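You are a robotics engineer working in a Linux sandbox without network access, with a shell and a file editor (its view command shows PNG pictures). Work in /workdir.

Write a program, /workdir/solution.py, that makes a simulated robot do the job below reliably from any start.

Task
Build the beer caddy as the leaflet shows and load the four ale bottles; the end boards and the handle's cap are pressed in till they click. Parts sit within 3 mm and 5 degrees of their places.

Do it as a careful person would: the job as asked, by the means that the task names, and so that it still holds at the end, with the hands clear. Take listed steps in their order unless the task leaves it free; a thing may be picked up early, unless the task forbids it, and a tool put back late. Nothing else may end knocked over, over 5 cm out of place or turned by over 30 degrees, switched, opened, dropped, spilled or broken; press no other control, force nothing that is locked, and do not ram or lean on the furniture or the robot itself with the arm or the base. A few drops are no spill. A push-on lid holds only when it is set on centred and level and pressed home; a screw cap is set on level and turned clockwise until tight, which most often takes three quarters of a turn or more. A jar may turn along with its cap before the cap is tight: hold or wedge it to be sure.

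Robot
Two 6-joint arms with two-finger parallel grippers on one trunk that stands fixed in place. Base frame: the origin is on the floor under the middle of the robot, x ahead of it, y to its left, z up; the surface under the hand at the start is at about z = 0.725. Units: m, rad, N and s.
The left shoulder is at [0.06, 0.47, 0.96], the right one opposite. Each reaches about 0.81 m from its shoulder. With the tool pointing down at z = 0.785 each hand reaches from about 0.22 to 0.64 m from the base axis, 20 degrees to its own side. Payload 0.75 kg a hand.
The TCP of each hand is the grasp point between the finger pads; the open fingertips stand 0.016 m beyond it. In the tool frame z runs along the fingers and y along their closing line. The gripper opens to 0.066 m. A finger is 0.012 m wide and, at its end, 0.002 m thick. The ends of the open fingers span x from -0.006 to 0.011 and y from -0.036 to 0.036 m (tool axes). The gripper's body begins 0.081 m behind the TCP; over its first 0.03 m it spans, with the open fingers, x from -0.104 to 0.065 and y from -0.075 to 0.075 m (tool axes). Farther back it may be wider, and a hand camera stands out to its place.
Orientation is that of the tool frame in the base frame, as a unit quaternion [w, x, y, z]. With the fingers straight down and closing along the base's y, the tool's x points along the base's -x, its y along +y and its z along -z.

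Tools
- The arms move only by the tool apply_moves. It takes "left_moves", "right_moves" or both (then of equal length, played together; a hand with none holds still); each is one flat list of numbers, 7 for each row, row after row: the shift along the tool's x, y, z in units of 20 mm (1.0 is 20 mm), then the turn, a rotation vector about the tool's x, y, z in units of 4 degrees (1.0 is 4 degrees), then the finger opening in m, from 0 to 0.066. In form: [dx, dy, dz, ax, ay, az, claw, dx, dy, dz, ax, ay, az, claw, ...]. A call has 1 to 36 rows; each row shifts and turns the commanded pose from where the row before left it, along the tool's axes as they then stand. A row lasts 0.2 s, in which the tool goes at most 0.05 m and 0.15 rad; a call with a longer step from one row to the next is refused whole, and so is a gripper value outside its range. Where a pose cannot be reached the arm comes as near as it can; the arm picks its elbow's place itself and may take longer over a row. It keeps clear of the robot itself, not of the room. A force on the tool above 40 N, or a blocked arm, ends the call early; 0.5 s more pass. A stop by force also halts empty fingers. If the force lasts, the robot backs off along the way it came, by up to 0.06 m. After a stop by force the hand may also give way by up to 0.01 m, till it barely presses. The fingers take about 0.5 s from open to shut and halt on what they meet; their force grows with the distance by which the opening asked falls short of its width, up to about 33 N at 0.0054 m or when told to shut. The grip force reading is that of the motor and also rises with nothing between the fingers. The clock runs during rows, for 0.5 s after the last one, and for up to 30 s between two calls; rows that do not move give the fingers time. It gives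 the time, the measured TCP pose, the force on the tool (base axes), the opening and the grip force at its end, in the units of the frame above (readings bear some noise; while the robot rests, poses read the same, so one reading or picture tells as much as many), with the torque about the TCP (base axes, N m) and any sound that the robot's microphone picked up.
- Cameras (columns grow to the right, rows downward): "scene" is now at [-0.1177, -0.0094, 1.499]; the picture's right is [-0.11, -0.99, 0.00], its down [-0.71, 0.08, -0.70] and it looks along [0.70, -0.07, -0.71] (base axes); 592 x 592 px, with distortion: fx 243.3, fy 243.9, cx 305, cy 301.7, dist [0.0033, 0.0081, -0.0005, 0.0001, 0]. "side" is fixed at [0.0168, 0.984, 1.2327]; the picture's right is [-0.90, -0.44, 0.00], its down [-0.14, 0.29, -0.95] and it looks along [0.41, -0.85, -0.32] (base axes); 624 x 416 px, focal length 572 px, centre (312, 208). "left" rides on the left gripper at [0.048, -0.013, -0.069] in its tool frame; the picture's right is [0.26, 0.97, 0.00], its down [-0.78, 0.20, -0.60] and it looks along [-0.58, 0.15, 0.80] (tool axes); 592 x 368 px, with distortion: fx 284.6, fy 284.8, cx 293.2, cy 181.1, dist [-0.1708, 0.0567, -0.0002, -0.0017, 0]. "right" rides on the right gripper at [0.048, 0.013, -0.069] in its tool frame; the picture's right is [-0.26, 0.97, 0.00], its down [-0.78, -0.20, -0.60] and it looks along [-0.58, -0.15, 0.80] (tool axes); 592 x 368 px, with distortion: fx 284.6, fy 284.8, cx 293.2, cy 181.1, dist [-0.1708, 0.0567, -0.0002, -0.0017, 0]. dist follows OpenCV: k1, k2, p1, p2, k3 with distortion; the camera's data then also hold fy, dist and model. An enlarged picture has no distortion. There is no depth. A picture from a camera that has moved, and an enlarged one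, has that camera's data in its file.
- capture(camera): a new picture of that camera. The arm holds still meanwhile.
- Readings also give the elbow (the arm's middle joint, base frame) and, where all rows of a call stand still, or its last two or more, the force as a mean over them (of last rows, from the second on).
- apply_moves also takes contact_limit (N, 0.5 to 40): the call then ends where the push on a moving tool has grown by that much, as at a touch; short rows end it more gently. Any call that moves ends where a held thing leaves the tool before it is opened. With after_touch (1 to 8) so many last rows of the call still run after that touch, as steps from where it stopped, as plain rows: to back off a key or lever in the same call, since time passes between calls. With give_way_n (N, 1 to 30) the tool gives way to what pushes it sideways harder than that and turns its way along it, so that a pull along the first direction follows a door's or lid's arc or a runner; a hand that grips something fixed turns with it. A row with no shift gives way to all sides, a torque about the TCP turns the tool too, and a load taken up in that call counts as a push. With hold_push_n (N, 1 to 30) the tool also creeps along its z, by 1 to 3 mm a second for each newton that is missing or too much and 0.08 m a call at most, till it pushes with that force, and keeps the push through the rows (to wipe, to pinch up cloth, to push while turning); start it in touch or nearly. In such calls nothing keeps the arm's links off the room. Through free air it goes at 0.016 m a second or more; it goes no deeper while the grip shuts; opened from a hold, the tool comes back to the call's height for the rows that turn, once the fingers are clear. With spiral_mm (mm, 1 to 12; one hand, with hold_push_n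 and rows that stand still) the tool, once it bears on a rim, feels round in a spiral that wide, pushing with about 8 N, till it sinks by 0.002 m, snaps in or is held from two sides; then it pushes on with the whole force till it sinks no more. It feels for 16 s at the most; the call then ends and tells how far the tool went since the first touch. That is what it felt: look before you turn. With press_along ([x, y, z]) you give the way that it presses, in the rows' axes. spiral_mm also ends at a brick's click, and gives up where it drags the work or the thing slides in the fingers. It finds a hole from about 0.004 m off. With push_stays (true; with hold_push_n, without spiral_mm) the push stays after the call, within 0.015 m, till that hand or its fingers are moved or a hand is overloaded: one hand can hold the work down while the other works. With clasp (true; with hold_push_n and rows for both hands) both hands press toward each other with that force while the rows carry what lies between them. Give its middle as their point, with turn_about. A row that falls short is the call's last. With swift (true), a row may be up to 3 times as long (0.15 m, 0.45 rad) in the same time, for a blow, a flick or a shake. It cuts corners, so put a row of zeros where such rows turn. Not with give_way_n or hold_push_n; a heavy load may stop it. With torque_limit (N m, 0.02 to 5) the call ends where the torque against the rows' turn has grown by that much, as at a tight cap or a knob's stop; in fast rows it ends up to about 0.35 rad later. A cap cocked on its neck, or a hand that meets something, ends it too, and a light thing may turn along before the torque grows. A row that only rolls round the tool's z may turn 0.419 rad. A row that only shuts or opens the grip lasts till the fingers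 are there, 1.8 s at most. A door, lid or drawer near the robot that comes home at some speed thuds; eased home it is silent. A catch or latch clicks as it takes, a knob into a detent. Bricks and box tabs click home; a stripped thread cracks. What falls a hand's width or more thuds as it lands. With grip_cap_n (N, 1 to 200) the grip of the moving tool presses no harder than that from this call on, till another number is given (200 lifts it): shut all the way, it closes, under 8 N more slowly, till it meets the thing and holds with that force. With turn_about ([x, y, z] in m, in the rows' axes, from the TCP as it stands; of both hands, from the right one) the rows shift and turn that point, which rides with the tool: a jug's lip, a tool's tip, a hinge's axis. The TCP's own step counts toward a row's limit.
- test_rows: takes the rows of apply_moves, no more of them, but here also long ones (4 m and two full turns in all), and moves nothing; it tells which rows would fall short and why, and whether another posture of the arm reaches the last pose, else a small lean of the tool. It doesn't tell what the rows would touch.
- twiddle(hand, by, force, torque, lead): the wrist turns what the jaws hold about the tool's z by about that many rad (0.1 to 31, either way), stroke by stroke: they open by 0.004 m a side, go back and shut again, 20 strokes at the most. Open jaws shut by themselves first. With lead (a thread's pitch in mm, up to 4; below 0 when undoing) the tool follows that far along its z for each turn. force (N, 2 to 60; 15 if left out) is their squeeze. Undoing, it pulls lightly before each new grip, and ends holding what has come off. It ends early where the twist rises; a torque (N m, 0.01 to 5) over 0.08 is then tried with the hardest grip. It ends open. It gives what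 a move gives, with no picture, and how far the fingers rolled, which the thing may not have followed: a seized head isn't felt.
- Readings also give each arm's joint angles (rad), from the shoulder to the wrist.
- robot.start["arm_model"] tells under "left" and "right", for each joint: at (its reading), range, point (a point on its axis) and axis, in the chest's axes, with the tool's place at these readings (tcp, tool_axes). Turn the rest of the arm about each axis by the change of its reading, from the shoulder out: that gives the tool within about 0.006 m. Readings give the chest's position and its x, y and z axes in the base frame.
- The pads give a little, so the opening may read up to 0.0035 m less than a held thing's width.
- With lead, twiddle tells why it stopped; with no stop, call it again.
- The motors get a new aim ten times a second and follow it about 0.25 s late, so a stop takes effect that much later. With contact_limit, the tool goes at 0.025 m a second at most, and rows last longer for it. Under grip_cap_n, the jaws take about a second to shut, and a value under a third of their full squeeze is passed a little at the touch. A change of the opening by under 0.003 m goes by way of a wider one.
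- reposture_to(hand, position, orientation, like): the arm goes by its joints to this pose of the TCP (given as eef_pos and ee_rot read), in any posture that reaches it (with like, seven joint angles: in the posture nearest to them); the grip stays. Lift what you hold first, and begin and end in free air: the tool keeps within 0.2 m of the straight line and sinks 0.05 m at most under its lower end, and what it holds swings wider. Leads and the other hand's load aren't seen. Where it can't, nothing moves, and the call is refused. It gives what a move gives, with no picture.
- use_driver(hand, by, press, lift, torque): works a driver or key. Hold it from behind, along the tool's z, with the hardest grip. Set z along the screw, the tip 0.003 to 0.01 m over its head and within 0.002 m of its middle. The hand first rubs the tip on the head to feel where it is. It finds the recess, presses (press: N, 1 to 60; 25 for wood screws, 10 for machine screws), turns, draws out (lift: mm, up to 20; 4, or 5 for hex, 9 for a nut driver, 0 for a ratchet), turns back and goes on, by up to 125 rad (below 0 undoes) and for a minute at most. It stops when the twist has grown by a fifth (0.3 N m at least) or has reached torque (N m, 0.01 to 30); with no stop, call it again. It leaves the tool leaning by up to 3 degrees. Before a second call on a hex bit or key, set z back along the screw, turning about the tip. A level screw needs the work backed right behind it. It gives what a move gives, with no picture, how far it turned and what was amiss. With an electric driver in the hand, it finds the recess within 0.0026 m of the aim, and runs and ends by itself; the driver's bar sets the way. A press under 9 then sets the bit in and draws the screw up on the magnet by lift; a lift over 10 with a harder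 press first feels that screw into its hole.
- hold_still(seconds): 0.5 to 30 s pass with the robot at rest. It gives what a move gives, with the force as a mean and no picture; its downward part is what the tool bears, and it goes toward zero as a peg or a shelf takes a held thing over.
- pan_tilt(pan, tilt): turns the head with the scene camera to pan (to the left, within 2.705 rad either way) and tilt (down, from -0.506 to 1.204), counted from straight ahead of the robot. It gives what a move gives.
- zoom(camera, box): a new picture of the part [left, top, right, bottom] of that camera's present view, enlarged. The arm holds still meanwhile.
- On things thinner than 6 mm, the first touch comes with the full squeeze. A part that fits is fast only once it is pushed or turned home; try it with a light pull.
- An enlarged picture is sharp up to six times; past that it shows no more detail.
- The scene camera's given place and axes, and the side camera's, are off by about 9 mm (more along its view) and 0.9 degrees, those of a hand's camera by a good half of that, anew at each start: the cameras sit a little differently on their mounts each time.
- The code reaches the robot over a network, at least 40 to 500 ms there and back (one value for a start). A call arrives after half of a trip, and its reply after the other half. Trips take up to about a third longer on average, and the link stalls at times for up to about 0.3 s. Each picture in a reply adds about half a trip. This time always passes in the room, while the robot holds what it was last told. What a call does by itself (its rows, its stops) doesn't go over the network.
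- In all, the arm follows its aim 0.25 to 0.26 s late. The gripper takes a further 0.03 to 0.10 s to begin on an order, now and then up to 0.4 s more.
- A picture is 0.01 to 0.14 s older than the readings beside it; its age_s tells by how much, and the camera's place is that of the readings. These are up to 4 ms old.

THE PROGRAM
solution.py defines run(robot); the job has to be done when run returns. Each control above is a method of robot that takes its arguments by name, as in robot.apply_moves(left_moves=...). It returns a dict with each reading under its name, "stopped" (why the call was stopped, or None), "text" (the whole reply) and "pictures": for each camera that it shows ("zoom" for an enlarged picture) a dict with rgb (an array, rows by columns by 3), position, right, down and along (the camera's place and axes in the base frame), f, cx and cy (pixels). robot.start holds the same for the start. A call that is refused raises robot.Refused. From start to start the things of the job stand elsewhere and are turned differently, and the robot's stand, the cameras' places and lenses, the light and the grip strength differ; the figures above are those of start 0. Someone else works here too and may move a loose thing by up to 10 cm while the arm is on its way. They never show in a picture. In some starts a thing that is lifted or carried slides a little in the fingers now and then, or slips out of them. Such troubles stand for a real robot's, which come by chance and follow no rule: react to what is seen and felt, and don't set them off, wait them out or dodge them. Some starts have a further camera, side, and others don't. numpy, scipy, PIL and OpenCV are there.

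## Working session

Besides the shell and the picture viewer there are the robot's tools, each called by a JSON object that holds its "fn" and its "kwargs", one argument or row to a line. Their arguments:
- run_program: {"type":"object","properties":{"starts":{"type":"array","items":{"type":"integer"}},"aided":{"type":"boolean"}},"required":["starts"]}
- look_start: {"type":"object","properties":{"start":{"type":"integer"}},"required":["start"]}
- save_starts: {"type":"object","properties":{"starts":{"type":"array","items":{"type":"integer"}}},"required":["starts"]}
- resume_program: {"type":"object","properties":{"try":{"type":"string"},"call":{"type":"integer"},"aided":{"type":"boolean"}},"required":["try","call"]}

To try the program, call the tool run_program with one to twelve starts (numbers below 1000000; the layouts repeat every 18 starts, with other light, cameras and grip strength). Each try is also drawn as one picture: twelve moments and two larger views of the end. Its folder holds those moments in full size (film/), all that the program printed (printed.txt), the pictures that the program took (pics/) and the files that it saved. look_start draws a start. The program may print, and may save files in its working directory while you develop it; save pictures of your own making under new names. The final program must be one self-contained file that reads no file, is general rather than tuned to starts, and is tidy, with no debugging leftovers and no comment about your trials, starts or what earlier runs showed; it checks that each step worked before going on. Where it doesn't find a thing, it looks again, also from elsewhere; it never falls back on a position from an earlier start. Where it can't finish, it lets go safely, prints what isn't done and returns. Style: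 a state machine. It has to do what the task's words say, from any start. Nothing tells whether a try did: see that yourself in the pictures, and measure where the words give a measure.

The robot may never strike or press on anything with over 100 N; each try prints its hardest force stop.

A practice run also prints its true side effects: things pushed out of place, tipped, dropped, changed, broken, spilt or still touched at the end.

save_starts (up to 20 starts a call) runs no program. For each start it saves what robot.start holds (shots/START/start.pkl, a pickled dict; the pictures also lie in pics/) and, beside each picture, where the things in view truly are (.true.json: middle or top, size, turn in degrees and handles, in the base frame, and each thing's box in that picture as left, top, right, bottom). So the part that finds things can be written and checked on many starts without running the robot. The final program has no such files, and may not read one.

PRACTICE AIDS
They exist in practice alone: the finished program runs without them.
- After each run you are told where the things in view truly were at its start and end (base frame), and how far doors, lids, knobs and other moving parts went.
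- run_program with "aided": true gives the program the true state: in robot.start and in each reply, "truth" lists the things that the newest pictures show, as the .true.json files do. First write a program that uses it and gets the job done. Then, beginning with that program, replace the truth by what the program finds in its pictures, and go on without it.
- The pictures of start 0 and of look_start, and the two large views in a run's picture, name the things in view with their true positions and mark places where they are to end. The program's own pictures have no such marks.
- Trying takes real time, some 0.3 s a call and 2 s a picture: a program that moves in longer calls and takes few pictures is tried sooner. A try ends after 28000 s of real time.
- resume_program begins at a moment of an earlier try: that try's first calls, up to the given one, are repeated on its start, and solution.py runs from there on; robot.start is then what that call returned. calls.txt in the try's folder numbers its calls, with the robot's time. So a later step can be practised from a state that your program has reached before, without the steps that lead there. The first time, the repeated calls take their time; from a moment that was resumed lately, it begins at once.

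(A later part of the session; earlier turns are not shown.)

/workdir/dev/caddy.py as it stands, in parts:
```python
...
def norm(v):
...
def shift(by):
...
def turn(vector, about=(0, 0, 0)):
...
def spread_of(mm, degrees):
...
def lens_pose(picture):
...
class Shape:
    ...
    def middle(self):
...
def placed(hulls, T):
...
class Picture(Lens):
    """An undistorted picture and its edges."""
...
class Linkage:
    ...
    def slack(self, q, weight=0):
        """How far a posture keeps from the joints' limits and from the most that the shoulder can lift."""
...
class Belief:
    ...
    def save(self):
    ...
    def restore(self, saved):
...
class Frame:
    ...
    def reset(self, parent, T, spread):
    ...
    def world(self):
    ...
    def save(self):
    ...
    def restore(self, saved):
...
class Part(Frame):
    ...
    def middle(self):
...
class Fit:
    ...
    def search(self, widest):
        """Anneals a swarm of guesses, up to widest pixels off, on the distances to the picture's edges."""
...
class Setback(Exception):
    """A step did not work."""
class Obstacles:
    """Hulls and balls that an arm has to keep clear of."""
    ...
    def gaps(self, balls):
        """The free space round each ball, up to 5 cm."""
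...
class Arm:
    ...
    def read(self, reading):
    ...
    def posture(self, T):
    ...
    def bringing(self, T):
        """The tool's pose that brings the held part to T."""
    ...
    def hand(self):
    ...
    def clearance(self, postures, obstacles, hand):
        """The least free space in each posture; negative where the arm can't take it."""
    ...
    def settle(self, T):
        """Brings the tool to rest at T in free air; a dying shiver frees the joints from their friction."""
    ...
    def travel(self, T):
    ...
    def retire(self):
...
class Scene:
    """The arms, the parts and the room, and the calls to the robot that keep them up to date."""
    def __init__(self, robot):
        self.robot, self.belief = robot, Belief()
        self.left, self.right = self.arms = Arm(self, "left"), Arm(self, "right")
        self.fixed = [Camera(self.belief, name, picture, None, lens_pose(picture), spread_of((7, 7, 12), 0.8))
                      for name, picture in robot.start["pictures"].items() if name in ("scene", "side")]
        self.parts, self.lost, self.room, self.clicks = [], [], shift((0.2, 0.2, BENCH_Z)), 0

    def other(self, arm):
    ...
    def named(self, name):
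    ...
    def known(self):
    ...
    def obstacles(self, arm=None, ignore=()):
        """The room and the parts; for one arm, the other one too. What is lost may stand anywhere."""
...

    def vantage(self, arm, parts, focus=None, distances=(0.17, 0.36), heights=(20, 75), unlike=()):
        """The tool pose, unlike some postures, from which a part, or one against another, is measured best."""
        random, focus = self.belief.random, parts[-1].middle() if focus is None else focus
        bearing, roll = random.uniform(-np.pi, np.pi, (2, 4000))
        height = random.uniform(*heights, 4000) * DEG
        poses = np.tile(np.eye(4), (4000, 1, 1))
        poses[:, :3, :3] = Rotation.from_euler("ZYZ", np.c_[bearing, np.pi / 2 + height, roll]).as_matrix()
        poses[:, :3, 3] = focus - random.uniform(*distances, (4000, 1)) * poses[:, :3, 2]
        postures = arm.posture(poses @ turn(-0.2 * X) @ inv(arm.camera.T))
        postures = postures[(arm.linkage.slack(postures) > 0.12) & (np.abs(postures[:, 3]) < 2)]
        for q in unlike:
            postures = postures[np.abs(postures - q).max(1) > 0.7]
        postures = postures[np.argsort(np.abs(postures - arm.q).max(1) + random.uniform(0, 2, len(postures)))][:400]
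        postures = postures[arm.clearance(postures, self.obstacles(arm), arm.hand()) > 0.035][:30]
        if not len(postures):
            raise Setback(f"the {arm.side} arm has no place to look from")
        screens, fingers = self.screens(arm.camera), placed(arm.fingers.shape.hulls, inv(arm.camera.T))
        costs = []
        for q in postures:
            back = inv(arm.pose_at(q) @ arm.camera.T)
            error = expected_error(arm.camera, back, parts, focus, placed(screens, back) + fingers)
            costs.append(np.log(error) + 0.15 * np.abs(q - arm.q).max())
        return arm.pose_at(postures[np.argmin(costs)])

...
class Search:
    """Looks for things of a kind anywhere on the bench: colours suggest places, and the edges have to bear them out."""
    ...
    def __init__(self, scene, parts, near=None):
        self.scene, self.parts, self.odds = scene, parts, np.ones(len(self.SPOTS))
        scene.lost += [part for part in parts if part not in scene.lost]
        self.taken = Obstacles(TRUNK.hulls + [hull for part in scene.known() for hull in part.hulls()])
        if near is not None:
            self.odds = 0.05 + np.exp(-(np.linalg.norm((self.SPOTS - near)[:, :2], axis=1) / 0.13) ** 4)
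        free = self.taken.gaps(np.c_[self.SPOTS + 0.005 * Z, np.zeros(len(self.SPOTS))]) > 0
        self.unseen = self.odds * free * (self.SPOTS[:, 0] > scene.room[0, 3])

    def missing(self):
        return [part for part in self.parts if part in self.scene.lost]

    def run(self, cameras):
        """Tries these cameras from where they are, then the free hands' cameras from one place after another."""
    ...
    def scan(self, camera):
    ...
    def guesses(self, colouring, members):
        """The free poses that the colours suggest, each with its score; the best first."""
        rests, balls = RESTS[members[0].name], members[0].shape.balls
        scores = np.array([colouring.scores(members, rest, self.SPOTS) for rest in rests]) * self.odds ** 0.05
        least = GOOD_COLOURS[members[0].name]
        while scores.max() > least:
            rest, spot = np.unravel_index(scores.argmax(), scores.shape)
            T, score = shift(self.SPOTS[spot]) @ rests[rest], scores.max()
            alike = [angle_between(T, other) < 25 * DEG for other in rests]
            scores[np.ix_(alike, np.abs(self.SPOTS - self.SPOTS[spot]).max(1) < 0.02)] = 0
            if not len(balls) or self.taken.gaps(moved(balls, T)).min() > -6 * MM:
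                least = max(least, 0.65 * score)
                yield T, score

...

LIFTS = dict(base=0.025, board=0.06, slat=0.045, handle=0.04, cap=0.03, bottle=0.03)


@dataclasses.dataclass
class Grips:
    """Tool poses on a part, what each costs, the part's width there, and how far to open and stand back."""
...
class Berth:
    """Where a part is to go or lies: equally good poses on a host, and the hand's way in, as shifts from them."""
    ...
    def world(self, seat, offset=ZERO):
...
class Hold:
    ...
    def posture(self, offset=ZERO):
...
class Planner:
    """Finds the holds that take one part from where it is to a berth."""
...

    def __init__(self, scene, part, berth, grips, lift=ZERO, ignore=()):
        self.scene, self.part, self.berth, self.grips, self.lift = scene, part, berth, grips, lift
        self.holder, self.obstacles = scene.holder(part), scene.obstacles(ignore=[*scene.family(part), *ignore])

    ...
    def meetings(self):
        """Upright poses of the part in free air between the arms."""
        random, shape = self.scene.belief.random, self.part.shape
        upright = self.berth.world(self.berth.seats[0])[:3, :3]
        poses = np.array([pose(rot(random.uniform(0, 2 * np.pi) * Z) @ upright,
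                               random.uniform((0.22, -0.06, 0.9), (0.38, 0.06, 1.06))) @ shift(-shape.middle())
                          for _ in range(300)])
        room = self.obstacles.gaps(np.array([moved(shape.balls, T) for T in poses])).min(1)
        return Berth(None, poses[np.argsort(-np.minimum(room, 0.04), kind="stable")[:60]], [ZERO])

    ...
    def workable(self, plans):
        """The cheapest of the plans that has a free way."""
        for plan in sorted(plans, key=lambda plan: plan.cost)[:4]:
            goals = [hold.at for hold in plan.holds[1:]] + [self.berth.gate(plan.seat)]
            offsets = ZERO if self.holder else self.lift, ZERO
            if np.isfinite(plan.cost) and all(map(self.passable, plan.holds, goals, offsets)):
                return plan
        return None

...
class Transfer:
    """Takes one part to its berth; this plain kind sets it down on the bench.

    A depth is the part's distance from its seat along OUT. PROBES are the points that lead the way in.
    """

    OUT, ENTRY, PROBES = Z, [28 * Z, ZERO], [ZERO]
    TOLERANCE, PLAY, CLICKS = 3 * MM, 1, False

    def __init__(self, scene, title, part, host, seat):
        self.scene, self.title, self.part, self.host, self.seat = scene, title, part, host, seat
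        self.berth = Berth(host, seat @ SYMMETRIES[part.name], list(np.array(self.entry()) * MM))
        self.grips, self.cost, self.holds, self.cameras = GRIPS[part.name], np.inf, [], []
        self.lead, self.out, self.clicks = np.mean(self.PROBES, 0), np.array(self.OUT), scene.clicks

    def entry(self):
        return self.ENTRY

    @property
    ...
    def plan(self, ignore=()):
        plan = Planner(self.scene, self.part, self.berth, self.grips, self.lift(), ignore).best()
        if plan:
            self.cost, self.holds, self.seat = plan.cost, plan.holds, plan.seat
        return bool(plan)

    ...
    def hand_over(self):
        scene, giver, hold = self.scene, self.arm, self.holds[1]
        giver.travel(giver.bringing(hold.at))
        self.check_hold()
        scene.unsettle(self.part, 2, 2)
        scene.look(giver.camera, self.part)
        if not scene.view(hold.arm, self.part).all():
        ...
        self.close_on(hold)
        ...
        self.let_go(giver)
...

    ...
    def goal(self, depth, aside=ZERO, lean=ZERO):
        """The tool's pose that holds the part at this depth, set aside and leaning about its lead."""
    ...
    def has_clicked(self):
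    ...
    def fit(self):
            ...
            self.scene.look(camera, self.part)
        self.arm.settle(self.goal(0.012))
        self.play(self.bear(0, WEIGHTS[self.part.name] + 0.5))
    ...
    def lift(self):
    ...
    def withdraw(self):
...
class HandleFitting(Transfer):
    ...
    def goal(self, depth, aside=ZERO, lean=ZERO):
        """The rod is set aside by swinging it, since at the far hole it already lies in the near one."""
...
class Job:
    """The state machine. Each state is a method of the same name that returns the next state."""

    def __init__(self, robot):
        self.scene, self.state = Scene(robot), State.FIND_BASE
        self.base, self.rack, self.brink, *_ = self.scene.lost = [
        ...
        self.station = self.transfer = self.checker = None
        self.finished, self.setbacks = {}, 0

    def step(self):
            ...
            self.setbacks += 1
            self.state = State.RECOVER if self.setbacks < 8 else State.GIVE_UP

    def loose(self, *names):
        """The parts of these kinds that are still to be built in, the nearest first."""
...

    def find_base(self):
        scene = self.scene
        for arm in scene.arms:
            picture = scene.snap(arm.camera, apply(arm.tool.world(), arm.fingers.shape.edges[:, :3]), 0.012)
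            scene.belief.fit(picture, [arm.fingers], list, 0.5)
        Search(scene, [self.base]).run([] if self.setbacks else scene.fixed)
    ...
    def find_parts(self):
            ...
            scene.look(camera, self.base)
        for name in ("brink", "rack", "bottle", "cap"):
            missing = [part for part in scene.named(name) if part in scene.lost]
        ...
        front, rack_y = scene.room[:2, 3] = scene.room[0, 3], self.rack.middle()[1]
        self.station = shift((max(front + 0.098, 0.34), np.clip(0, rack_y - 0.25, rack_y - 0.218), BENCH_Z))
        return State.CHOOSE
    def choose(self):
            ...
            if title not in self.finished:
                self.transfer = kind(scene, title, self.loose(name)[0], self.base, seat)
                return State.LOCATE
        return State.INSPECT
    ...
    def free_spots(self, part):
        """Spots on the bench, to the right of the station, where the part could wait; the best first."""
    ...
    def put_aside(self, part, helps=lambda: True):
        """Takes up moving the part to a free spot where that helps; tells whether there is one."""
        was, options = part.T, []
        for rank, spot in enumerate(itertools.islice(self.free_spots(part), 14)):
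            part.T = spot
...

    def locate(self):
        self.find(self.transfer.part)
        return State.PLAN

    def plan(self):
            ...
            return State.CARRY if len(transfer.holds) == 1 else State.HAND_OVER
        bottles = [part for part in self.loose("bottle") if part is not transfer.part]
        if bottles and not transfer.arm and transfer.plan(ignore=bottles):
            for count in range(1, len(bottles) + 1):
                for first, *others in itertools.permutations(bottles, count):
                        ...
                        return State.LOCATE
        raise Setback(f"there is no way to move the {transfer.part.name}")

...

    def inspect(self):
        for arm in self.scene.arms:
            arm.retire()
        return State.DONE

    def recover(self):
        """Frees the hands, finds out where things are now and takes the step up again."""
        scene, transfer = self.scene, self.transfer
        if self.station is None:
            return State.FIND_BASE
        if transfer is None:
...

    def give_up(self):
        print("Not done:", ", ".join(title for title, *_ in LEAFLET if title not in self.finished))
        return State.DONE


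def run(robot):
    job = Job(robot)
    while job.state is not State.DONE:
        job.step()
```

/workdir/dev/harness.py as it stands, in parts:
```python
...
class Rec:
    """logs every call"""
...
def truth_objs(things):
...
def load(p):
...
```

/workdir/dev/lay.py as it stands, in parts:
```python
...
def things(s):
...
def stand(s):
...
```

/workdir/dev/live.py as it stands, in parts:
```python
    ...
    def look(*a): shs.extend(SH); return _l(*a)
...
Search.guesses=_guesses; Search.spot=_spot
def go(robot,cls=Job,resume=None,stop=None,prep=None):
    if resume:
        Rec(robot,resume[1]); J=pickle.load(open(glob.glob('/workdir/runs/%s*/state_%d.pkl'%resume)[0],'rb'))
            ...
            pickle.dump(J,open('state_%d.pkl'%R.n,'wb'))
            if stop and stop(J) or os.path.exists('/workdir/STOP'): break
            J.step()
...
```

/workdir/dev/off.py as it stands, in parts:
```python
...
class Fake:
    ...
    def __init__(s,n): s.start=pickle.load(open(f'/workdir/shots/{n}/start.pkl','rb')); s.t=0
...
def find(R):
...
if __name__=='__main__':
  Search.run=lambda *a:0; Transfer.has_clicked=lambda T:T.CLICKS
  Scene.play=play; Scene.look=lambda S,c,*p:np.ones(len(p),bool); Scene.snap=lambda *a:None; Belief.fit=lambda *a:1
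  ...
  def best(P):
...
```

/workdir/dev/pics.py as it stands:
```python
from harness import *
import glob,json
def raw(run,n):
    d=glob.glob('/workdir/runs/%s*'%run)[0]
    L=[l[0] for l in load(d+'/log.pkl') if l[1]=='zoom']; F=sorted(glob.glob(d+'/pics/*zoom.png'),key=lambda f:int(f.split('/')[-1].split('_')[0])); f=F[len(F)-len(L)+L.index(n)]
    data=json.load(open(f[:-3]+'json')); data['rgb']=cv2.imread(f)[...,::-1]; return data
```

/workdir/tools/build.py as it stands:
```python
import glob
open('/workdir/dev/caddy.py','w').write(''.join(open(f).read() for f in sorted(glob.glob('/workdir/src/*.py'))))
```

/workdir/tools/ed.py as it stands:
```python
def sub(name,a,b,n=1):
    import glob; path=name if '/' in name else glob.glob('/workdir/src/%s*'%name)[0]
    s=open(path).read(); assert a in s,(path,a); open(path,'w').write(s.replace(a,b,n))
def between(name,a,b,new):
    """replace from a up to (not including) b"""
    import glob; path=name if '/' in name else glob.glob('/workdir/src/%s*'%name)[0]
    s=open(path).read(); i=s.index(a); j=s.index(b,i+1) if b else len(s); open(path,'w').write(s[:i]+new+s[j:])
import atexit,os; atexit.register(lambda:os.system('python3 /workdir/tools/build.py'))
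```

```bash
cd /workdir; sed -n 1,60p src/a_math.py; sed -n '/^def rack_shape/,/^def gripper_shape/p' src/b_shapes.py; sed -n '/^DIM/,/^$/p' src/b_shapes.py
```

```text
"""Builds the beer caddy as the leaflet shows and loads the four ale bottles.

The arms' readings are too coarse for the fits of this kit, so the program keeps one Kalman filter
over the errors of the arms, the places of the cameras and the poses of all parts, and feeds it by
fitting the parts' edges to pictures. A state machine on top follows the leaflet's steps.
"""
import dataclasses
import enum
import functools
import itertools

import cv2
import numpy as np
from scipy.sparse.csgraph import dijkstra
from scipy.spatial import ConvexHull, cKDTree
from scipy.spatial.distance import cdist
from scipy.spatial.transform import Rotation

MM = 0.001
DEG = np.pi / 180
X, Y, Z = np.eye(3)
ZERO = np.zeros(3)
BENCH_Z = 0.725
OPEN = 0.066


# ---------------------------------------------------------------- geometry

def unit(v):
    v = np.asarray(v, float)
    return v / np.maximum(np.linalg.norm(v, axis=-1, keepdims=True), 1e-12)


def norm(v):
    return float(np.linalg.norm(v))


def skew(v):
    return np.array([[0, -v[2], v[1]], [v[2], 0, -v[0]], [-v[1], v[0], 0]])


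def rot(vector):
    return cv2.Rodrigues(np.array(vector, float))[0]


def rotvec(R):
    sine = np.array([R[2, 1] - R[1, 2], R[0, 2] - R[2, 0], R[1, 0] - R[0, 1]]) / 2
    if norm(sine) < 1e-3 and np.trace(R) > 0:
        return sine
    return cv2.Rodrigues(np.ascontiguousarray(R))[0].ravel()


def pose(R=None, at=(0, 0, 0)):
    T = np.eye(4)
    T[:3, 3] = at
    if R is not None:
        T[:3, :3] = R
    return T


def rack_shape(d):
    shape = Shape(d.rack_bevel)
    shape.outline(mirrored([(d.rx, -d.ry), (d.rx, d.ry)]), X, Y, (d.rh - d.rack_foot) / 2, (d.rh + d.rack_foot) / 2 * Z)
    shape.box((-125, 125), (-100, 100), (0, 8))
    for x, half, top in ((-40, 11, 23), (5, 11, 23), (52, 13, 40), (102, 13, 40)):
        shape.box((x - half, x + half), (-36, 36), (0, top))
    for y in (-50, 50):
        shape.box((-110, -80), (y - 6, y + 6), (0, 27))
    return shape


def handle_shape(d):
    shape = Shape(pitch=2.0)
    shape.limb(1, d.rr, 177, d.rr)
    shape.limb(182, d.tipr, 190, d.tipr)
    shape.limb(-9, d.hdr, -1, d.hdr)
    shape.ring(0 * Z, d.hdr, Z, True)
    shape.ring(-d.hdl * Z, d.hdr, -Z, True)
    shape.ring(-d.hdl2 * Z, d.hdr2, -Z, True)
    shape.ring(d.tipl * Z, d.tipr, Z, True, 2)
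    shape.drum((-13, 12), (-10, 15), (0, 15))
    shape.drum((-5, 8), (178, 8))
    shape.drum((170, 5), (192, 5))
    shape.beads(-7 * Z, -7 * Z, 16)
    shape.beads(5 * Z, 186 * Z, 8)
    return shape


def cap_shape(d):
    shape = Shape(pitch=1.5)
    shape.limb(1, d.cr, 13, d.cr)
    shape.ring(d.cfoot * Z, d.cr, -Z, True, 0.5)
    shape.ring(d.ch * Z, d.cr, Z, True, d.cb)
    shape.drum((0, 14.7), (13, 14.7), (17.5, 10))
    for side in (1, -1):
        shape.beads((-5, 5 * side, 9), (5, 5 * side, 9), 9)
    return shape


def bottle_shape(d):
    shape = Shape(pitch=2.5)
    shape.limb(22, d.bor, 108, d.bor)
    shape.limb(122, d.s0, 148, d.s1)
    shape.limb(160, d.n0, 190, d.n1)
    shape.ring(d.capz * Z, d.capr, Z, True, 1.0)
    shape.ring(d.lab1 * Z, d.bor, 0 * Z, True)
    shape.drum((0, 30), (114, 30), (153, 14))
    shape.drum((150, 13), (198, 11.5))
    shape.drum((198, 14.5), (205.5, 12.5))
    shape.beads(30 * Z, 110 * Z, 30)
    shape.beads(130 * Z, 155 * Z, 22, 14)
    shape.beads(170 * Z, 196 * Z, 14)
    for side in (1, -1):
        shape.beads((-20, 10 * side, 8), (20, 10 * side, 8), 8)
        shape.beads((-9, 21 * side, 8), (9, 21 * side, 8), 8)
    return shape


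@functools.lru_cache(None)
def finger_shape(opening):
    """Both fingers, in the tool's frame."""
    shape = Shape(pitch=1.0)
    for side in (1, -1):
        def at(x, y, z):
            return np.array([x + 2.7, side * (opening / 2 / MM + y), z])
        shape.line(at(5, 2.8, 16.5), at(11.4, 10.5, -8.5), X)
        shape.line(at(-5, 0.4, 16.5), at(-11.4, 2, -8.5), X)
        shape.line(at(-5, 0.4, 16.5), at(5, 0.4, 16.5), X)
        shape.solid([at(x * s, y, z) for s in (1, -1) for x, y, z in (
            (6.5, -1.2, 18), (6.5, 4, 18), (19, 19, -20), (28, 3, -42), (28, 27, -42),
            (22, 5, -70), (22, 28, -70))])
        for s in (1, -1):
            shape.beads(at(4 * s, 2, 13), at(8 * s, 6, -8), 3.5, 6)
            shape.beads(at(10 * s, 9, -17), at(16 * s, 15, -42), 8, 12)
        shape.beads(at(-10, 16, -60), at(10, 16, -60), 13)
    return shape


def gripper_shape():
DIM = dict(base_bevel=0, base_foot=.6, bw=95.1, bl=100.2,
           board_bevel=0, ten=39.6, tenh=13.7, bow=94.4, sh=92.7, nin=73.4, nout=83.9, nz=72.3, kx=28.8, kz=170.4, tz=185.5, tr=23.3, hz=186, hr=8.65, bt=6,
           slat_bevel=1.3, sl=99.7, sin=75.4, sout=88.6, snz=20, sh2=40, st=4.1,
           rack_bevel=0, rx=125.1, ry=98.5, rh=6.8, rack_foot=.7,
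           rr=8, rl=180.6, tipr=5.1, tipl=193.8, hdr=14.85, hdl=9.9, hdl2=12.95, hdr2=11.9, cr=14.8, ch=20, cb=7, cfoot=1,
           capr=13.4, capz=206.7, bor=30.2, s0=27.9, s1=16.7, n0=13.7, n1=12, lab0=20, lab1=100.8)
```

```bash
cd /workdir/tools; python3 - <<'E'
from ed import *
sub('a','import itertools\n','import itertools\nimport time\n')
sub('h','''        self.taken = Obstacles(TRUNK.hulls + [hull for part in scene.known() for hull in part.hulls()])
        if near is not None:
            self.odds = 0.05 + np.exp(-(np.linalg.norm((self.SPOTS - near)[:, :2], axis=1) / 0.13) ** 4)
        free = self.taken.gaps(np.c_[self.SPOTS + 0.005 * Z, np.zeros(len(self.SPOTS))]) > 0
        self.unseen = self.odds * free * (self.SPOTS[:, 0] > scene.room[0, 3])
''','''        if near is not None:
            self.odds = 0.05 + np.exp(-(np.linalg.norm((self.SPOTS - near)[:, :2], axis=1) / 0.13) ** 4)
        self.odds *= self.SPOTS[:, 0] > scene.room[0, 3]
        self.unseen = self.odds * (self.taken().gaps(np.c_[self.SPOTS + 0.005 * Z, 0 * self.odds]) > 0)

    def taken(self):
        hulls = [hull for part in self.scene.known() for hull in part.hulls()]
        return Obstacles(placed(SHELF.hulls, self.scene.room) + hulls)
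''')
sub('h','least = GOOD_COLOURS[members[0].name]\n','least, taken = GOOD_COLOURS[members[0].name], self.taken()\n')
sub('h','self.taken.gaps(moved','taken.gaps(moved')
sub('g','shift((0.2, 0.2, BENCH_Z))','shift((0.185, 0.2, BENCH_Z))')
between('g','    def vantage(','        screens, fingers =','''    def outlooks(self, arm, focus, distances, heights, unlike):
        """Some free postures, unlike certain others, in which the arm's camera looks at focus."""
        random = self.belief.random
        bearing, roll = random.uniform(-np.pi, np.pi, (2, 4000))
        height = random.uniform(*heights, 4000) * DEG
        poses = np.tile(np.eye(4), (4000, 1, 1))
        poses[:, :3, :3] = Rotation.from_euler("ZYZ", np.c_[bearing, np.pi / 2 + height, roll]).as_matrix()
        poses[:, :3, 3] = focus - random.uniform(*distances, (4000, 1)) * poses[:, :3, 2]
        postures = arm.posture(poses @ turn(-0.2 * X) @ inv(arm.camera.T))
        postures = postures[(arm.linkage.slack(postures) > 0.12) & (np.abs(postures[:, 3]) < 2)]
        for q in unlike:
            postures = postures[np.abs(postures - q).max(1) > 0.7]
        postures = postures[np.argsort(np.abs(postures - arm.q).max(1) + random.uniform(0, 2, len(postures)))][:400]
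        return postures[arm.clearance(postures, self.obstacles(arm), arm.hand()) > 0.035][:30]

    def vantage(self, arm, parts, focus=None, distances=(0.17, 0.36), heights=(20, 75), unlike=()):
        """The tool pose from which a part, or one against another, is measured best."""
        focus = parts[-1].middle() if focus is None else focus
        postures = self.outlooks(arm, focus, distances, heights, unlike)
        if len(postures) < 4:
            postures = np.vstack([postures, self.outlooks(arm, focus, (distances[0], 0.55), (heights[0], 88), unlike)])
        if not len(postures):
            raise Setback(f"the {arm.side} arm has no place to look from")
''')
sub('i','''@dataclasses.dataclass
class Grips:''','''def for_at_most(seconds, items):
    """The items, for as long as the time to think about them lasts."""
    deadline = time.process_time() + seconds
    return itertools.takewhile(lambda _: time.process_time() < deadline, items)


@dataclasses.dataclass
class Grips:''')
sub('i','for plan in sorted(plans, key=lambda plan: plan.cost)[:4]:','for plan in for_at_most(12, sorted(plans, key=lambda plan: plan.cost)[:4]):')
between('k','''        for name in ("brink", "rack"''','''        self.station = shift''','''        self.search([self.rack], scene.fixed)
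        if self.brink in scene.lost:
            Search(scene, [self.brink], self.base.middle() - 0.18 * X).run([scene.right.camera])
        front, rack_y = scene.room[:2, 3] = self.brink.world()[0, 3], self.rack.middle()[1]
        for name in ("bottle", "cap"):
            self.search(scene.named(name), scene.fixed)
''')
sub('k','self.search([self.rack], scene.fixed)','self.search("rack")')
sub('k','''        for name in ("bottle", "cap"):
            self.search(scene.named(name), scene.fixed)
''','''        self.search("bottle")
        self.search("cap")
''')
sub('k','''    def find_base(self):''','''    def search(self, name):
        """Finds the parts of a kind that haven't been seen yet, and makes sure of them from close by."""
        missing = [part for part in self.scene.named(name) if part in self.scene.lost]
        if missing:
            Search(self.scene, missing).run(self.scene.fixed)
        for part in missing:
            self.find(part)

    def roll_call(self):
        """Looks again for each loose part that has gone from the fixed cameras' sight."""
        scene, unseen = self.scene, self.loose("bottle", "cap")
        before = scene.belief.save()
        for camera in scene.fixed:
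            if unseen:
                unseen = list(itertools.compress(unseen, ~scene.look(camera, *unseen)))
        scene.belief.restore(before)
        for part in unseen:
            if part not in self.out_of_sight:
                self.find(part)
        self.out_of_sight = unseen

    def find_base(self):''')
sub('k','self.finished, self.setbacks = {}, 0','self.finished, self.out_of_sight, self.setbacks = {}, [], 0')
sub('k','''    def locate(self):
''','''    def locate(self):
        self.roll_call()
''')
sub('k','enumerate(itertools.islice(self.free_spots(part), 14))','for_at_most(40, zip(range(14), self.free_spots(part)))')
between('k','''            for count in range(1, len(bottles) + 1):''','''        raise Setback(f"there is no way''','''            orders = (order for count in range(len(bottles)) for order in itertools.permutations(bottles, count + 1))
            for first, *others in for_at_most(50, orders):
                if transfer.plan([first, *others]) and self.put_aside(first, lambda: transfer.plan(others)):
                    return State.LOCATE
''')
sub('k','''    """The state machine. Each state is a method of the same name that returns the next state."""
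''','''    """The state machine. Each state is a method of the same name that returns the next state."""

    MOST_SETBACKS = 8
''')
sub('k','self.setbacks < 8 else','self.setbacks < self.MOST_SETBACKS else')
sub('k','''        scene = self.scene
        if "the base" not in self.finished:''','''        scene = self.scene
        if self.setbacks >= self.MOST_SETBACKS:
            return State.GIVE_UP
        if "the base" not in self.finished:''')
between('k','    def inspect(','    def recover','''    def inspect(self):
        """Takes a last look at the whole caddy and brings the hands clear."""
        self.transfer = None
        self.find(self.base)
        for arm in self.scene.arms:
            arm.retire()
        print("The caddy is built and loaded.")
        return State.DONE

''')
sub('k','''    def give_up(self):
''','''    def give_up(self):
        """Puts a part that is still held back where it came from, and tells what is left to do."""
        transfer = self.transfer
        if transfer and transfer.arm and self.setbacks < self.MOST_SETBACKS + 3:
            if transfer.has_clicked():
                return State.RELEASE
            transfer.withdraw()
            self.transfer = transfer.way_back()
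            return State.PLAN
''')
sub('j','''    OUT, ENTRY, PROBES = Z, [28 * Z, ZERO], [ZERO]''','''    OUT, ENTRY, PROBES = Z, None, [ZERO]''')
sub('j','''        return self.ENTRY
''','''        return self.ENTRY or [LIFTS[self.part.name] / MM * Z, ZERO]

    def way_back(self):
        back = Transfer(self.scene, None, self.part, None, self.origin)
        back.origin = self.origin
        return back
''')
sub('j','''        self.lead, self.out, self.clicks = np.mean(self.PROBES, 0), np.array(self.OUT), scene.clicks
''','''        self.lead, self.out = np.mean(self.PROBES, 0), np.array(self.OUT)
        self.origin, self.clicks = part.world(), scene.clicks
''')
sub('j','self.arm.settle(self.goal(0.012))','self.arm.settle(self.goal(LIFTS[self.part.name] - 0.016))')
sub('i','base=0.025,','base=0.028,')
sub('/workdir/dev/live.py',"if stop and stop(J) or os.path.exists('/workdir/STOP'): break","if stop and stop(J) or os.path.exists('/workdir/STOP') or time.process_time()>500 or time.time()-t0>limit or J.setbacks>=most: break")
sub('/workdir/dev/live.py',"prep=None):\n","prep=None,limit=3300,most=5):\n    t0=time.time()\n")
E
cd ../dev; cat > srch2.py <<'E'
"""offline: from the state at FIND_PARTS, search rack/brink/bottles in the recorded pictures"""
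from live import *
import pics
for d in sorted(glob.glob('/workdir/runs/040*')):
    run=os.path.basename(d); s=int(run[-2:])%18; O=lay.stand(s); TR=truth_objs(lay.things(s))
    n0=[int(l.split()[2]) for l in open(d+'/log.txt') if l.startswith('FIND_PARTS call')][0]
    Rec.cur=None; J=pickle.load(open(d+'/state_%d.pkl'%n0,'rb')); S=J.scene; S.room[0,3]=.185
    for p in S.parts: p.shape=SHAPES[p.name]
    class R: n=0
    Rec.cur=R
    T=[T for k,T in TR if k=='rack'][0]; T=T@turn(np.pi*Z) if T[0,0]<0 else T; J.rack.reset(None,T,spread_of(5,1)); S.lost.remove(J.rack)
    Scene.look=lambda S,c,*p:np.ones(len(p),bool); st=S.belief.save(); print(run,'true edge',round(310+O[0]*1e3),'base err',(J.base.T-[T for k,T in TR if k=='base'][0])[:2,3]*1e3)
    L=[l for l in load(d+'/log.pkl') if l[1]=='zoom' and l[0]>n0 and l[2]['camera'] in('left','right')][:4]
    for n,_,k,_ in L:
        data=pics.raw(run,n); arm=getattr(S,k['camera']); S.belief.restore(st); arm.read(lens_pose(data)@inv(arm.mount)); o=S.other(arm); o.read(o.home); S.snap=lambda c,*a:Picture(data,c); R.n=n
        Search(S,[J.brink],J.base.middle()-.18*X).scan(arm.camera)
E
python3 srch2.py; time python3 off.py 2 15 | tail -30
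```

```text
040_start40 true edge 210 base err [-1.85 -5.88]
   spot 25 right brink [214. 144.] [214,144,86]1.00 [214,168,85]1.00 [214,120,85]1.00
   spot 30 left brink False
040_start44 true edge 260 base err [-5.92  2.19]
   spot 26 right brink [260. -12.] [262,-36,70]0.80 [262,-96,70]0.76 [262,-60,69]0.78
   spot 29 left brink [263. -36.] [262,12,88]0.88 [262,-12,87]0.93 [262,36,87]0.82
   spot 30 left brink False
   spot 34 left brink False
040_start50 true edge 360 base err [ -8.55 -17.52]
   spot 26 right brink [ 357. -144.] [358,-84,77]0.95 [358,-42,76]0.97 [358,-120,76]0.98
   spot 27 right brink [357. -84.] [358,-84,78]0.97 [358,-60,78]0.97 [358,-120,77]0.97
   spot 32 left brink False
   spot 33 right brink False
040_start51 true edge 310 base err [9.58 8.97]
   spot 25 right brink [327. -24.] [322,12,76]0.94 [322,72,76]0.71 [322,-24,75]0.98
   spot 28 left brink [324. 108.] [322,156,89]0.81 [322,132,88]0.89 [322,108,88]0.95
   spot 32 right brink [ 328. -252.] [322,-204,79]0.87 [322,-180,78]0.82 [322,-228,78]0.93
040_start52 true edge 310 base err [-0.42  1.89]
   spot 26 right brink False
   spot 28 right brink [316.  24.] [316,24,65]1.00 [316,60,65]1.00 [316,84,65]1.00
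   spot 33 left brink [314. 168.] [310,168,93]0.98 [310,204,92]0.99 [310,144,92]0.98
040_start56 true edge 310 base err [ 1.49 -9.73]
   spot 25 right brink [ 319. -132.] [322,-12,63]0.89 [322,-72,62]0.93 [322,48,62]0.87
   spot 28 left brink [319. -36.] [316,-36,60]0.85
   spot 29 left brink [319. 420.] [316,378,60]0.86 [316,420,60]0.94
   spot 33 left brink False
040_start63 true edge 260 base err [ 3.25 -4.69]
   spot 25 right brink [270. 108.] [274,78,69]0.98 [274,108,69]0.98 [274,48,68]0.98
   spot 28 left brink [269.  30.] [268,138,75]0.89 [268,102,74]0.90 [268,78,73]0.90
   spot 30 right brink [269. -84.] [268,-84,81]1.00 [268,-60,80]1.00 [268,-108,80]1.00
040_start65 true edge 310 base err [-0.98 -4.96]
   spot 25 right brink [314. -60.] [310,0,73]0.87 [316,36,72]0.84 [316,96,72]0.89
   spot 27 right brink [315. -18.] [310,-54,79]0.91 [310,-18,78]0.93 [310,-78,77]0.82
   spot 30 left brink [313.  84.] [310,168,88]0.81 [310,144,87]0.82 [310,192,86]0.81
  the front slat l[ 0  3 33] z[ 0.  -0.2 -1. ] cost 1.6 cpu 1
  the handle l[ 0  4 -4] z[ 0.  -1.   0.2] cost 3.0 cpu 1
  the handle's cap r[ 0 -7 17] z[ 0.   0.5 -0.9] cost 4.0 cpu 1
  the back left bottle r[  0  -6 200] z[ 0.   0.8 -0.6] cost 3.8 cpu 1
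  the back right bottle r[  0   0 205] z[ 0.   0.5 -0.9] cost 1.9 cpu 1
  the front left bottle r[  0  -6 200] z[ 0.   0.8 -0.6] cost 1.0 cpu 1
  the front right bottle r[  0  -6 200] z[ 0.   0.8 -0.6] cost 1.1 cpu 1
The caddy is built and loaded.
  sim 853 cpu 11 11
== layout 15 [0.  0.1]
  aside bottle[ 0.59 -0.14] r[  0  -5 186] z[ 0.   0.6 -0.8] cost 1.5 cpu 2
  aside bottle[ 0.52 -0.15] r[  0   1 190] z[ 0.   0.3 -0.9] cost 0.7 cpu 0
  aside cap[ 0.34 -0.14] r[ 0  3 20] z[ 0.  0. -1.] cost 3.6 cpu 0
  the base l[-2  2 30] z[ 0.2 -0.3 -0.9] cost 3.2 cpu 0
  the right end board l[  2   0 162] z[ 0.7  0.  -0.7] cost 2.1 cpu 1
  the left end board l[ 40   0 114] z[-0.7  0.  -0.7] cost 2.1 cpu 1
  the back slat l[ 0  3 33] z[ 0.  -0.2 -1. ] cost 2.5 cpu 1
  the front slat l[ 0 -3 34] z[ 0.  0. -1.] cost 1.3 cpu 1
  the handle l[ 0  4 -4] z[ 0.  -1.   0.2] cost 2.9 cpu 1
  the handle's cap r[ 0 -4 20] z[ 0.   0.6 -0.8] cost 4.3 cpu 1
PLAN: there is no way to move the bottle
PLAN: there is no way to move the bottle
    route None 2.1s right [ 1.02  0.52  2.   -1.71  1.26 -0.63] [ 1.59  0.53  1.54 -1.51  1.31 -1.09] [ 0.45 -0.2   0.91] [0.24 0.04 1.01] [  9.   -22.77]
HAND_OVER: the right arm has no free way
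  the back left bottle r[  0  -5 158] z[ 0.   1.  -0.2] > l[  0  -4 203] z[ 0.   0.3 -0.9] cost 6.1 cpu 6
  the back right bottle r[  0  -5 201] z[ 0.   0.6 -0.8] cost 3.3 cpu 1
  the front left bottle r[  0  -6 199] z[ 0.   0.9 -0.5] cost 2.2 cpu 1
  the front right bottle r[  0  -6 200] z[ 0.   0.8 -0.6] cost 1.3 cpu 1
The caddy is built and loaded.
  sim 1018 cpu 15 11
real	0m26.414s
user	0m25.771s
sys	0m0.628s
```

```bash
cd /workdir/tools; python3 - <<'E'
from ed import *
sub('k','''                self.transfer = kind(scene, title, self.loose(name)[0], self.base, seat)
''','''                options = [kind(scene, title, part, self.base, seat) for part in self.loose(name)]
                self.transfer = next((option for option in options if option.plan() and len(option.holds) == 1), options[0])
''')
E
cd ../dev; (python3 off.py 0 1 2 3 4 5 6 7 8 > /tmp/o1.txt &  python3 off.py 9 10 11 12 13 14 15 16 17 > /tmp/o2.txt; wait); cat /tmp/o1.txt /tmp/o2.txt | grep -E "^==|^[A-Z_]+:|sim|bottle.*>|route|Trace|Error|Not done|aside" | cut -c1-150 | awk '/^==/{printf "\n"} {printf "%s |", $0}' | sed 's/ r\[[^]]*\] z\[[^]]*\]//g; s/  */ /g'
```

```text
== layout 0 [0. 0.] | route None 2.1s left [0.16 0.78 1.08 0.83 1.24 1.49] [0.75 0.47 1.43 0.85 1.08 1.58] [0.6 0.24 0.9 ] [0.35 0.02 0.96] [9. 9.] | sim 848 cpu 17 11 |
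== layout 1 [-0.05 -0.05] | aside cap[ 0.29 -0.22] cost 3.8 cpu 1 | aside bottle[ 0.55 -0.16] cost 0.5 cpu 1 | sim 894 cpu 14 11 |
== layout 2 [0. 0.] | aside bottle[ 0.59 -0.22] cost 1.1 cpu 2 | sim 856 cpu 13 11 |
== layout 3 [-0.05 0.05] | aside bottle[ 0.55 -0.16] cost 0.7 cpu 2 | sim 865 cpu 11 11 |
== layout 4 [-0.1 0.15] | aside bottle[ 0.49 -0.09] cost 0.8 cpu 1 | aside cap[ 0.24 -0.1 ] cost 3.5 cpu 1 | sim 921 cpu 13 11 |
== layout 5 [-0.05 0.05] | aside bottle[ 0.55 -0.26] cost 0.5 cpu 2 | sim 823 cpu 11 11 |
== layout 6 [-0.05 0. ] | aside bottle[ 0.55 -0.29] cost 0.5 cpu 2 | aside bottle[ 0.55 -0.19] cost 0.5 cpu 1 | sim 872 cpu 14 11 |
== layout 7 [0. 0.] | aside bottle[ 0.59 -0.11] cost 1.9 cpu 1 | sim 946 cpu 16 11 |
== layout 8 [-0.05 -0.05] | aside bottle[ 0.55 -0.39] cost 0.5 cpu 2 | aside bottle[ 0.55 -0.19] cost 0.5 cpu 1 | route None 1.4s right [0.5 0.59 1.71 0. 0.84 1.54] [0.15 0.48 2.29 1.72 1.52 1.41] [ 0.45 -0.26 0.78] [ 0.36 -0.22 0.92] [9. 9.] |CARRY: the right arm has no free way |
== layout 9 [-0.05 0.1 ] | aside bottle[ 0.44 -0.14] cost 0.4 cpu 1 | sim 802 cpu 12 11 |
== layout 10 [-0.05 0.05] | aside bottle[ 0.55 -0.24] cost 0.5 cpu 2 | aside bottle[ 0.55 -0.14] cost 0.7 cpu 0 | sim 864 cpu 11 11 |
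== layout 11 [0. 0.1] | aside bottle[ 0.35 -0.15] cost 0.4 cpu 1 | aside bottle[ 0.49 -0.19] cost 0.4 cpu 1 | the back left bottle > l[ 0 -4 203] z[ 0. 0.3 -0.9] cost 6.3 cpu 3 | sim 933 cpu 16 11 |
== layout 12 [-0.05 0. ] | aside bottle[ 0.47 -0.32] cost 0.4 cpu 2 | sim 863 cpu 13 11 |
== layout 13 [ 0. -0.05] | aside cap[ 0.34 -0.26] cost 3.6 cpu 2 | sim 870 cpu 15 11 |
== layout 14 [ 0.05 -0.05] | aside cap[ 0.39 -0.27] cost 3.8 cpu 1 | sim 927 cpu 15 11 |
== layout 15 [0. 0.1] | aside bottle[ 0.59 -0.14] cost 1.5 cpu 2 | aside bottle[ 0.52 -0.15] cost 0.7 cpu 0 | aside cap[ 0.34 -0.14] cost 3.6 cpu 0 |PLAN: there is no way to move the bottle | route None 2.2s right [ 1.02 0.52 2. -1.71 1.26 -0.63] [ 1.53 0.77 0.88 -1.38 1.7 -1.47] [ 0.45 -0.2 0.91] [0.28 0.04 1.08] [ 9. -32 |HAND_OVER: the right arm has no free way | route 91 1.9s right [ 1.02 0.52 2. -1.71 1.26 -0.63] [ 1.56 0.9 0.78 -1.37 1.76 -1.42] [ 0.45 -0.2 0.91] [0.26 0.06 1.03] [ 9. -18.9] | the back left bottle > l[ 0 -4 203] z[ 0. 0.3 -0.9] cost 6.1 cpu 9 | sim 998 cpu 20 11 |
== layout 16 [0. 0.15] | route None 3.0s right [ 1.55 0.79 1.05 -1.33 1.76 -1.25] [0.54 0.69 1.63 2.71 0.62 0.31] [0.26 0.02 1.01] [ 0.59 -0.1 0.91] [9. 9.] | route None 3.0s right [ 1.55 0.79 1.05 -1.33 1.76 -1.25] [0.54 0.69 1.63 2.71 0.62 0.31] [0.26 0.02 1.01] [ 0.59 -0.1 0.91] [9. 9.] | aside bottle[ 0.57 -0.15] l[ 0 -5 158] z[ 0. 1. -0.2] > cost 6.4 cpu 11 | aside cap[ 0.34 -0.05] cost 3.9 cpu 1 | the back right bottle > l[ 0 1 205] z[ 0. 0.3 -0.9] cost 6.9 cpu 4 | the front left bottle > l[ 0 -4 203] z[ 0. 0.3 -0.9] cost 6.0 cpu 2 | sim 1088 cpu 25 11 |
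== layout 17 [-0.1 0. ] | aside cap[ 0.24 -0.22] cost 3.5 cpu 2 | aside bottle[ 0.42 -0.28] cost 0.5 cpu 1 | sim 867 cpu 15 11 |Traceback (most recent call last):
  File "/workdir/dev/off.py", line 56, in <module>
    st=J.state; J.step(); T=J.transfer
                ~~~~~~^^
  File "/workdir/dev/caddy.py", line 2194, in step
    self.state = getattr(self, self.state.name.lower())()
                 ~~~~~~~~~~~~~~~~~~~~~~~~~~~~~~~~~~~~~~^^
  File "/workdir/dev/caddy.py", line 2372, in release
    self.checker = self.transfer.release()
                   ~~~~~~~~~~~~~~~~~~~~~^^
  File "/workdir/dev/caddy.py", line 2125, in release
    self.part.reset(self.prop.handle, CAP_ON_HANDLE, spread_of(0.5, 1))
                    ^^^^^^^^^^^^^^^^
AttributeError: 'NoneType' object has no attribute 'handle'
```

```bash
cd /workdir/tools; python3 - <<'E'
from ed import *
sub('i','''    def __init__(self, scene, part, berth, grips, lift=ZERO, ignore=()):
        self.scene, self.part, self.berth, self.grips, self.lift = scene, part, berth, grips, lift
''','''    def __init__(self, scene, part, berth, grips, lift=ZERO, ignore=(), agreed=()):
        self.scene, self.part, self.berth, self.grips = scene, part, berth, grips
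        self.lift, self.agreed = lift, agreed
''')
sub('i','''"""Upright poses of the part in free air between the arms."""''','''"""Upright poses of the part in free air between the arms, with the one agreed on in an earlier plan."""''')
sub('i','''        return Berth(None, poses[np.argsort(-np.minimum(room, 0.04), kind="stable")[:60]], [ZERO])''','''        roomiest = poses[np.argsort(-np.minimum(room, 0.04), kind="stable")[:100]]
        return Berth(None, np.array([*self.agreed, *roomiest]), [ZERO])''')
sub('j','''        plan = Planner(self.scene, self.part, self.berth, self.grips, self.lift(), ignore).best()
''','''        agreed = [hold.at for hold in self.holds[1:]]
        plan = Planner(self.scene, self.part, self.berth, self.grips, self.lift(), ignore, agreed).best()
''')
sub('j','''        giver.travel(giver.bringing(hold.at))
''','''        hold.arm.retire()
        giver.travel(giver.bringing(hold.at))
''')
sub('k','''        bottles = [part for part in self.loose("bottle") if part is not transfer.part]
''','''        if transfer.arm and transfer.title and self.setbacks >= 3:
            self.transfer = transfer.way_back()
            return State.PLAN
        bottles = [part for part in self.loose("bottle") if part is not transfer.part]
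''')
E
cd ../dev; sed -i 's/Transfer.has_clicked=lambda T:T.CLICKS/Transfer.has_clicked=lambda T:T.CLICKS and J.state is State.CHECK/' off.py; cat > ../tools/dry.sh <<'E'
#!/bin/bash
cd /workdir/dev; (python3 off.py $1 > /tmp/o1.txt 2>&1 &  python3 off.py $2 > /tmp/o2.txt 2>&1; wait); cat /tmp/o1.txt /tmp/o2.txt | grep -E "^==|^[A-Z_]+:|sim|bottle.*>|route|Trace|Error|Not done|aside" | cut -c1-150 | awk '/^==/{printf "\n"} {printf "%s |", $0}' | sed 's/ [rl]\[[^]]*\] z\[[^]]*\]//g; s/  */ /g; s/route None \([0-9.]*s [a-z]*\)[^|]*/route None \1/g'; echo
E
chmod +x ../tools/dry.sh; ../tools/dry.sh "8 11" "15 16"; cat ../solution.py
```

```text
== layout 8 [-0.05 -0.05] | aside bottle[ 0.55 -0.39] cost 0.5 cpu 2 | aside bottle[ 0.55 -0.19] cost 0.5 cpu 1 | sim 960 cpu 18 11 |
== layout 11 [0. 0.1] | aside bottle[ 0.35 -0.15] cost 0.4 cpu 1 | aside bottle[ 0.49 -0.19] cost 0.4 cpu 1 | the back left bottle > cost 5.7 cpu 4 | sim 922 cpu 16 11 |
== layout 15 [0. 0.1] | aside bottle[ 0.59 -0.14] cost 1.5 cpu 3 | aside bottle[ 0.52 -0.15] cost 0.7 cpu 0 | aside cap[ 0.34 -0.14] cost 3.6 cpu 1 | the back left bottle > cost 5.8 cpu 4 | sim 956 cpu 15 11 |
== layout 16 [0. 0.15] | route None 2.7s right| route None 2.9s right| aside bottle[ 0.57 -0.15] > cost 6.4 cpu 11 | aside cap[ 0.34 -0.05] cost 3.9 cpu 1 | the back right bottle > cost 8.1 cpu 5 | the front left bottle > cost 6.0 cpu 2 | sim 1086 cpu 27 11 |
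import sys; sys.path.insert(0,'/workdir/dev')
from live import *
def run(robot): go(robot)
```

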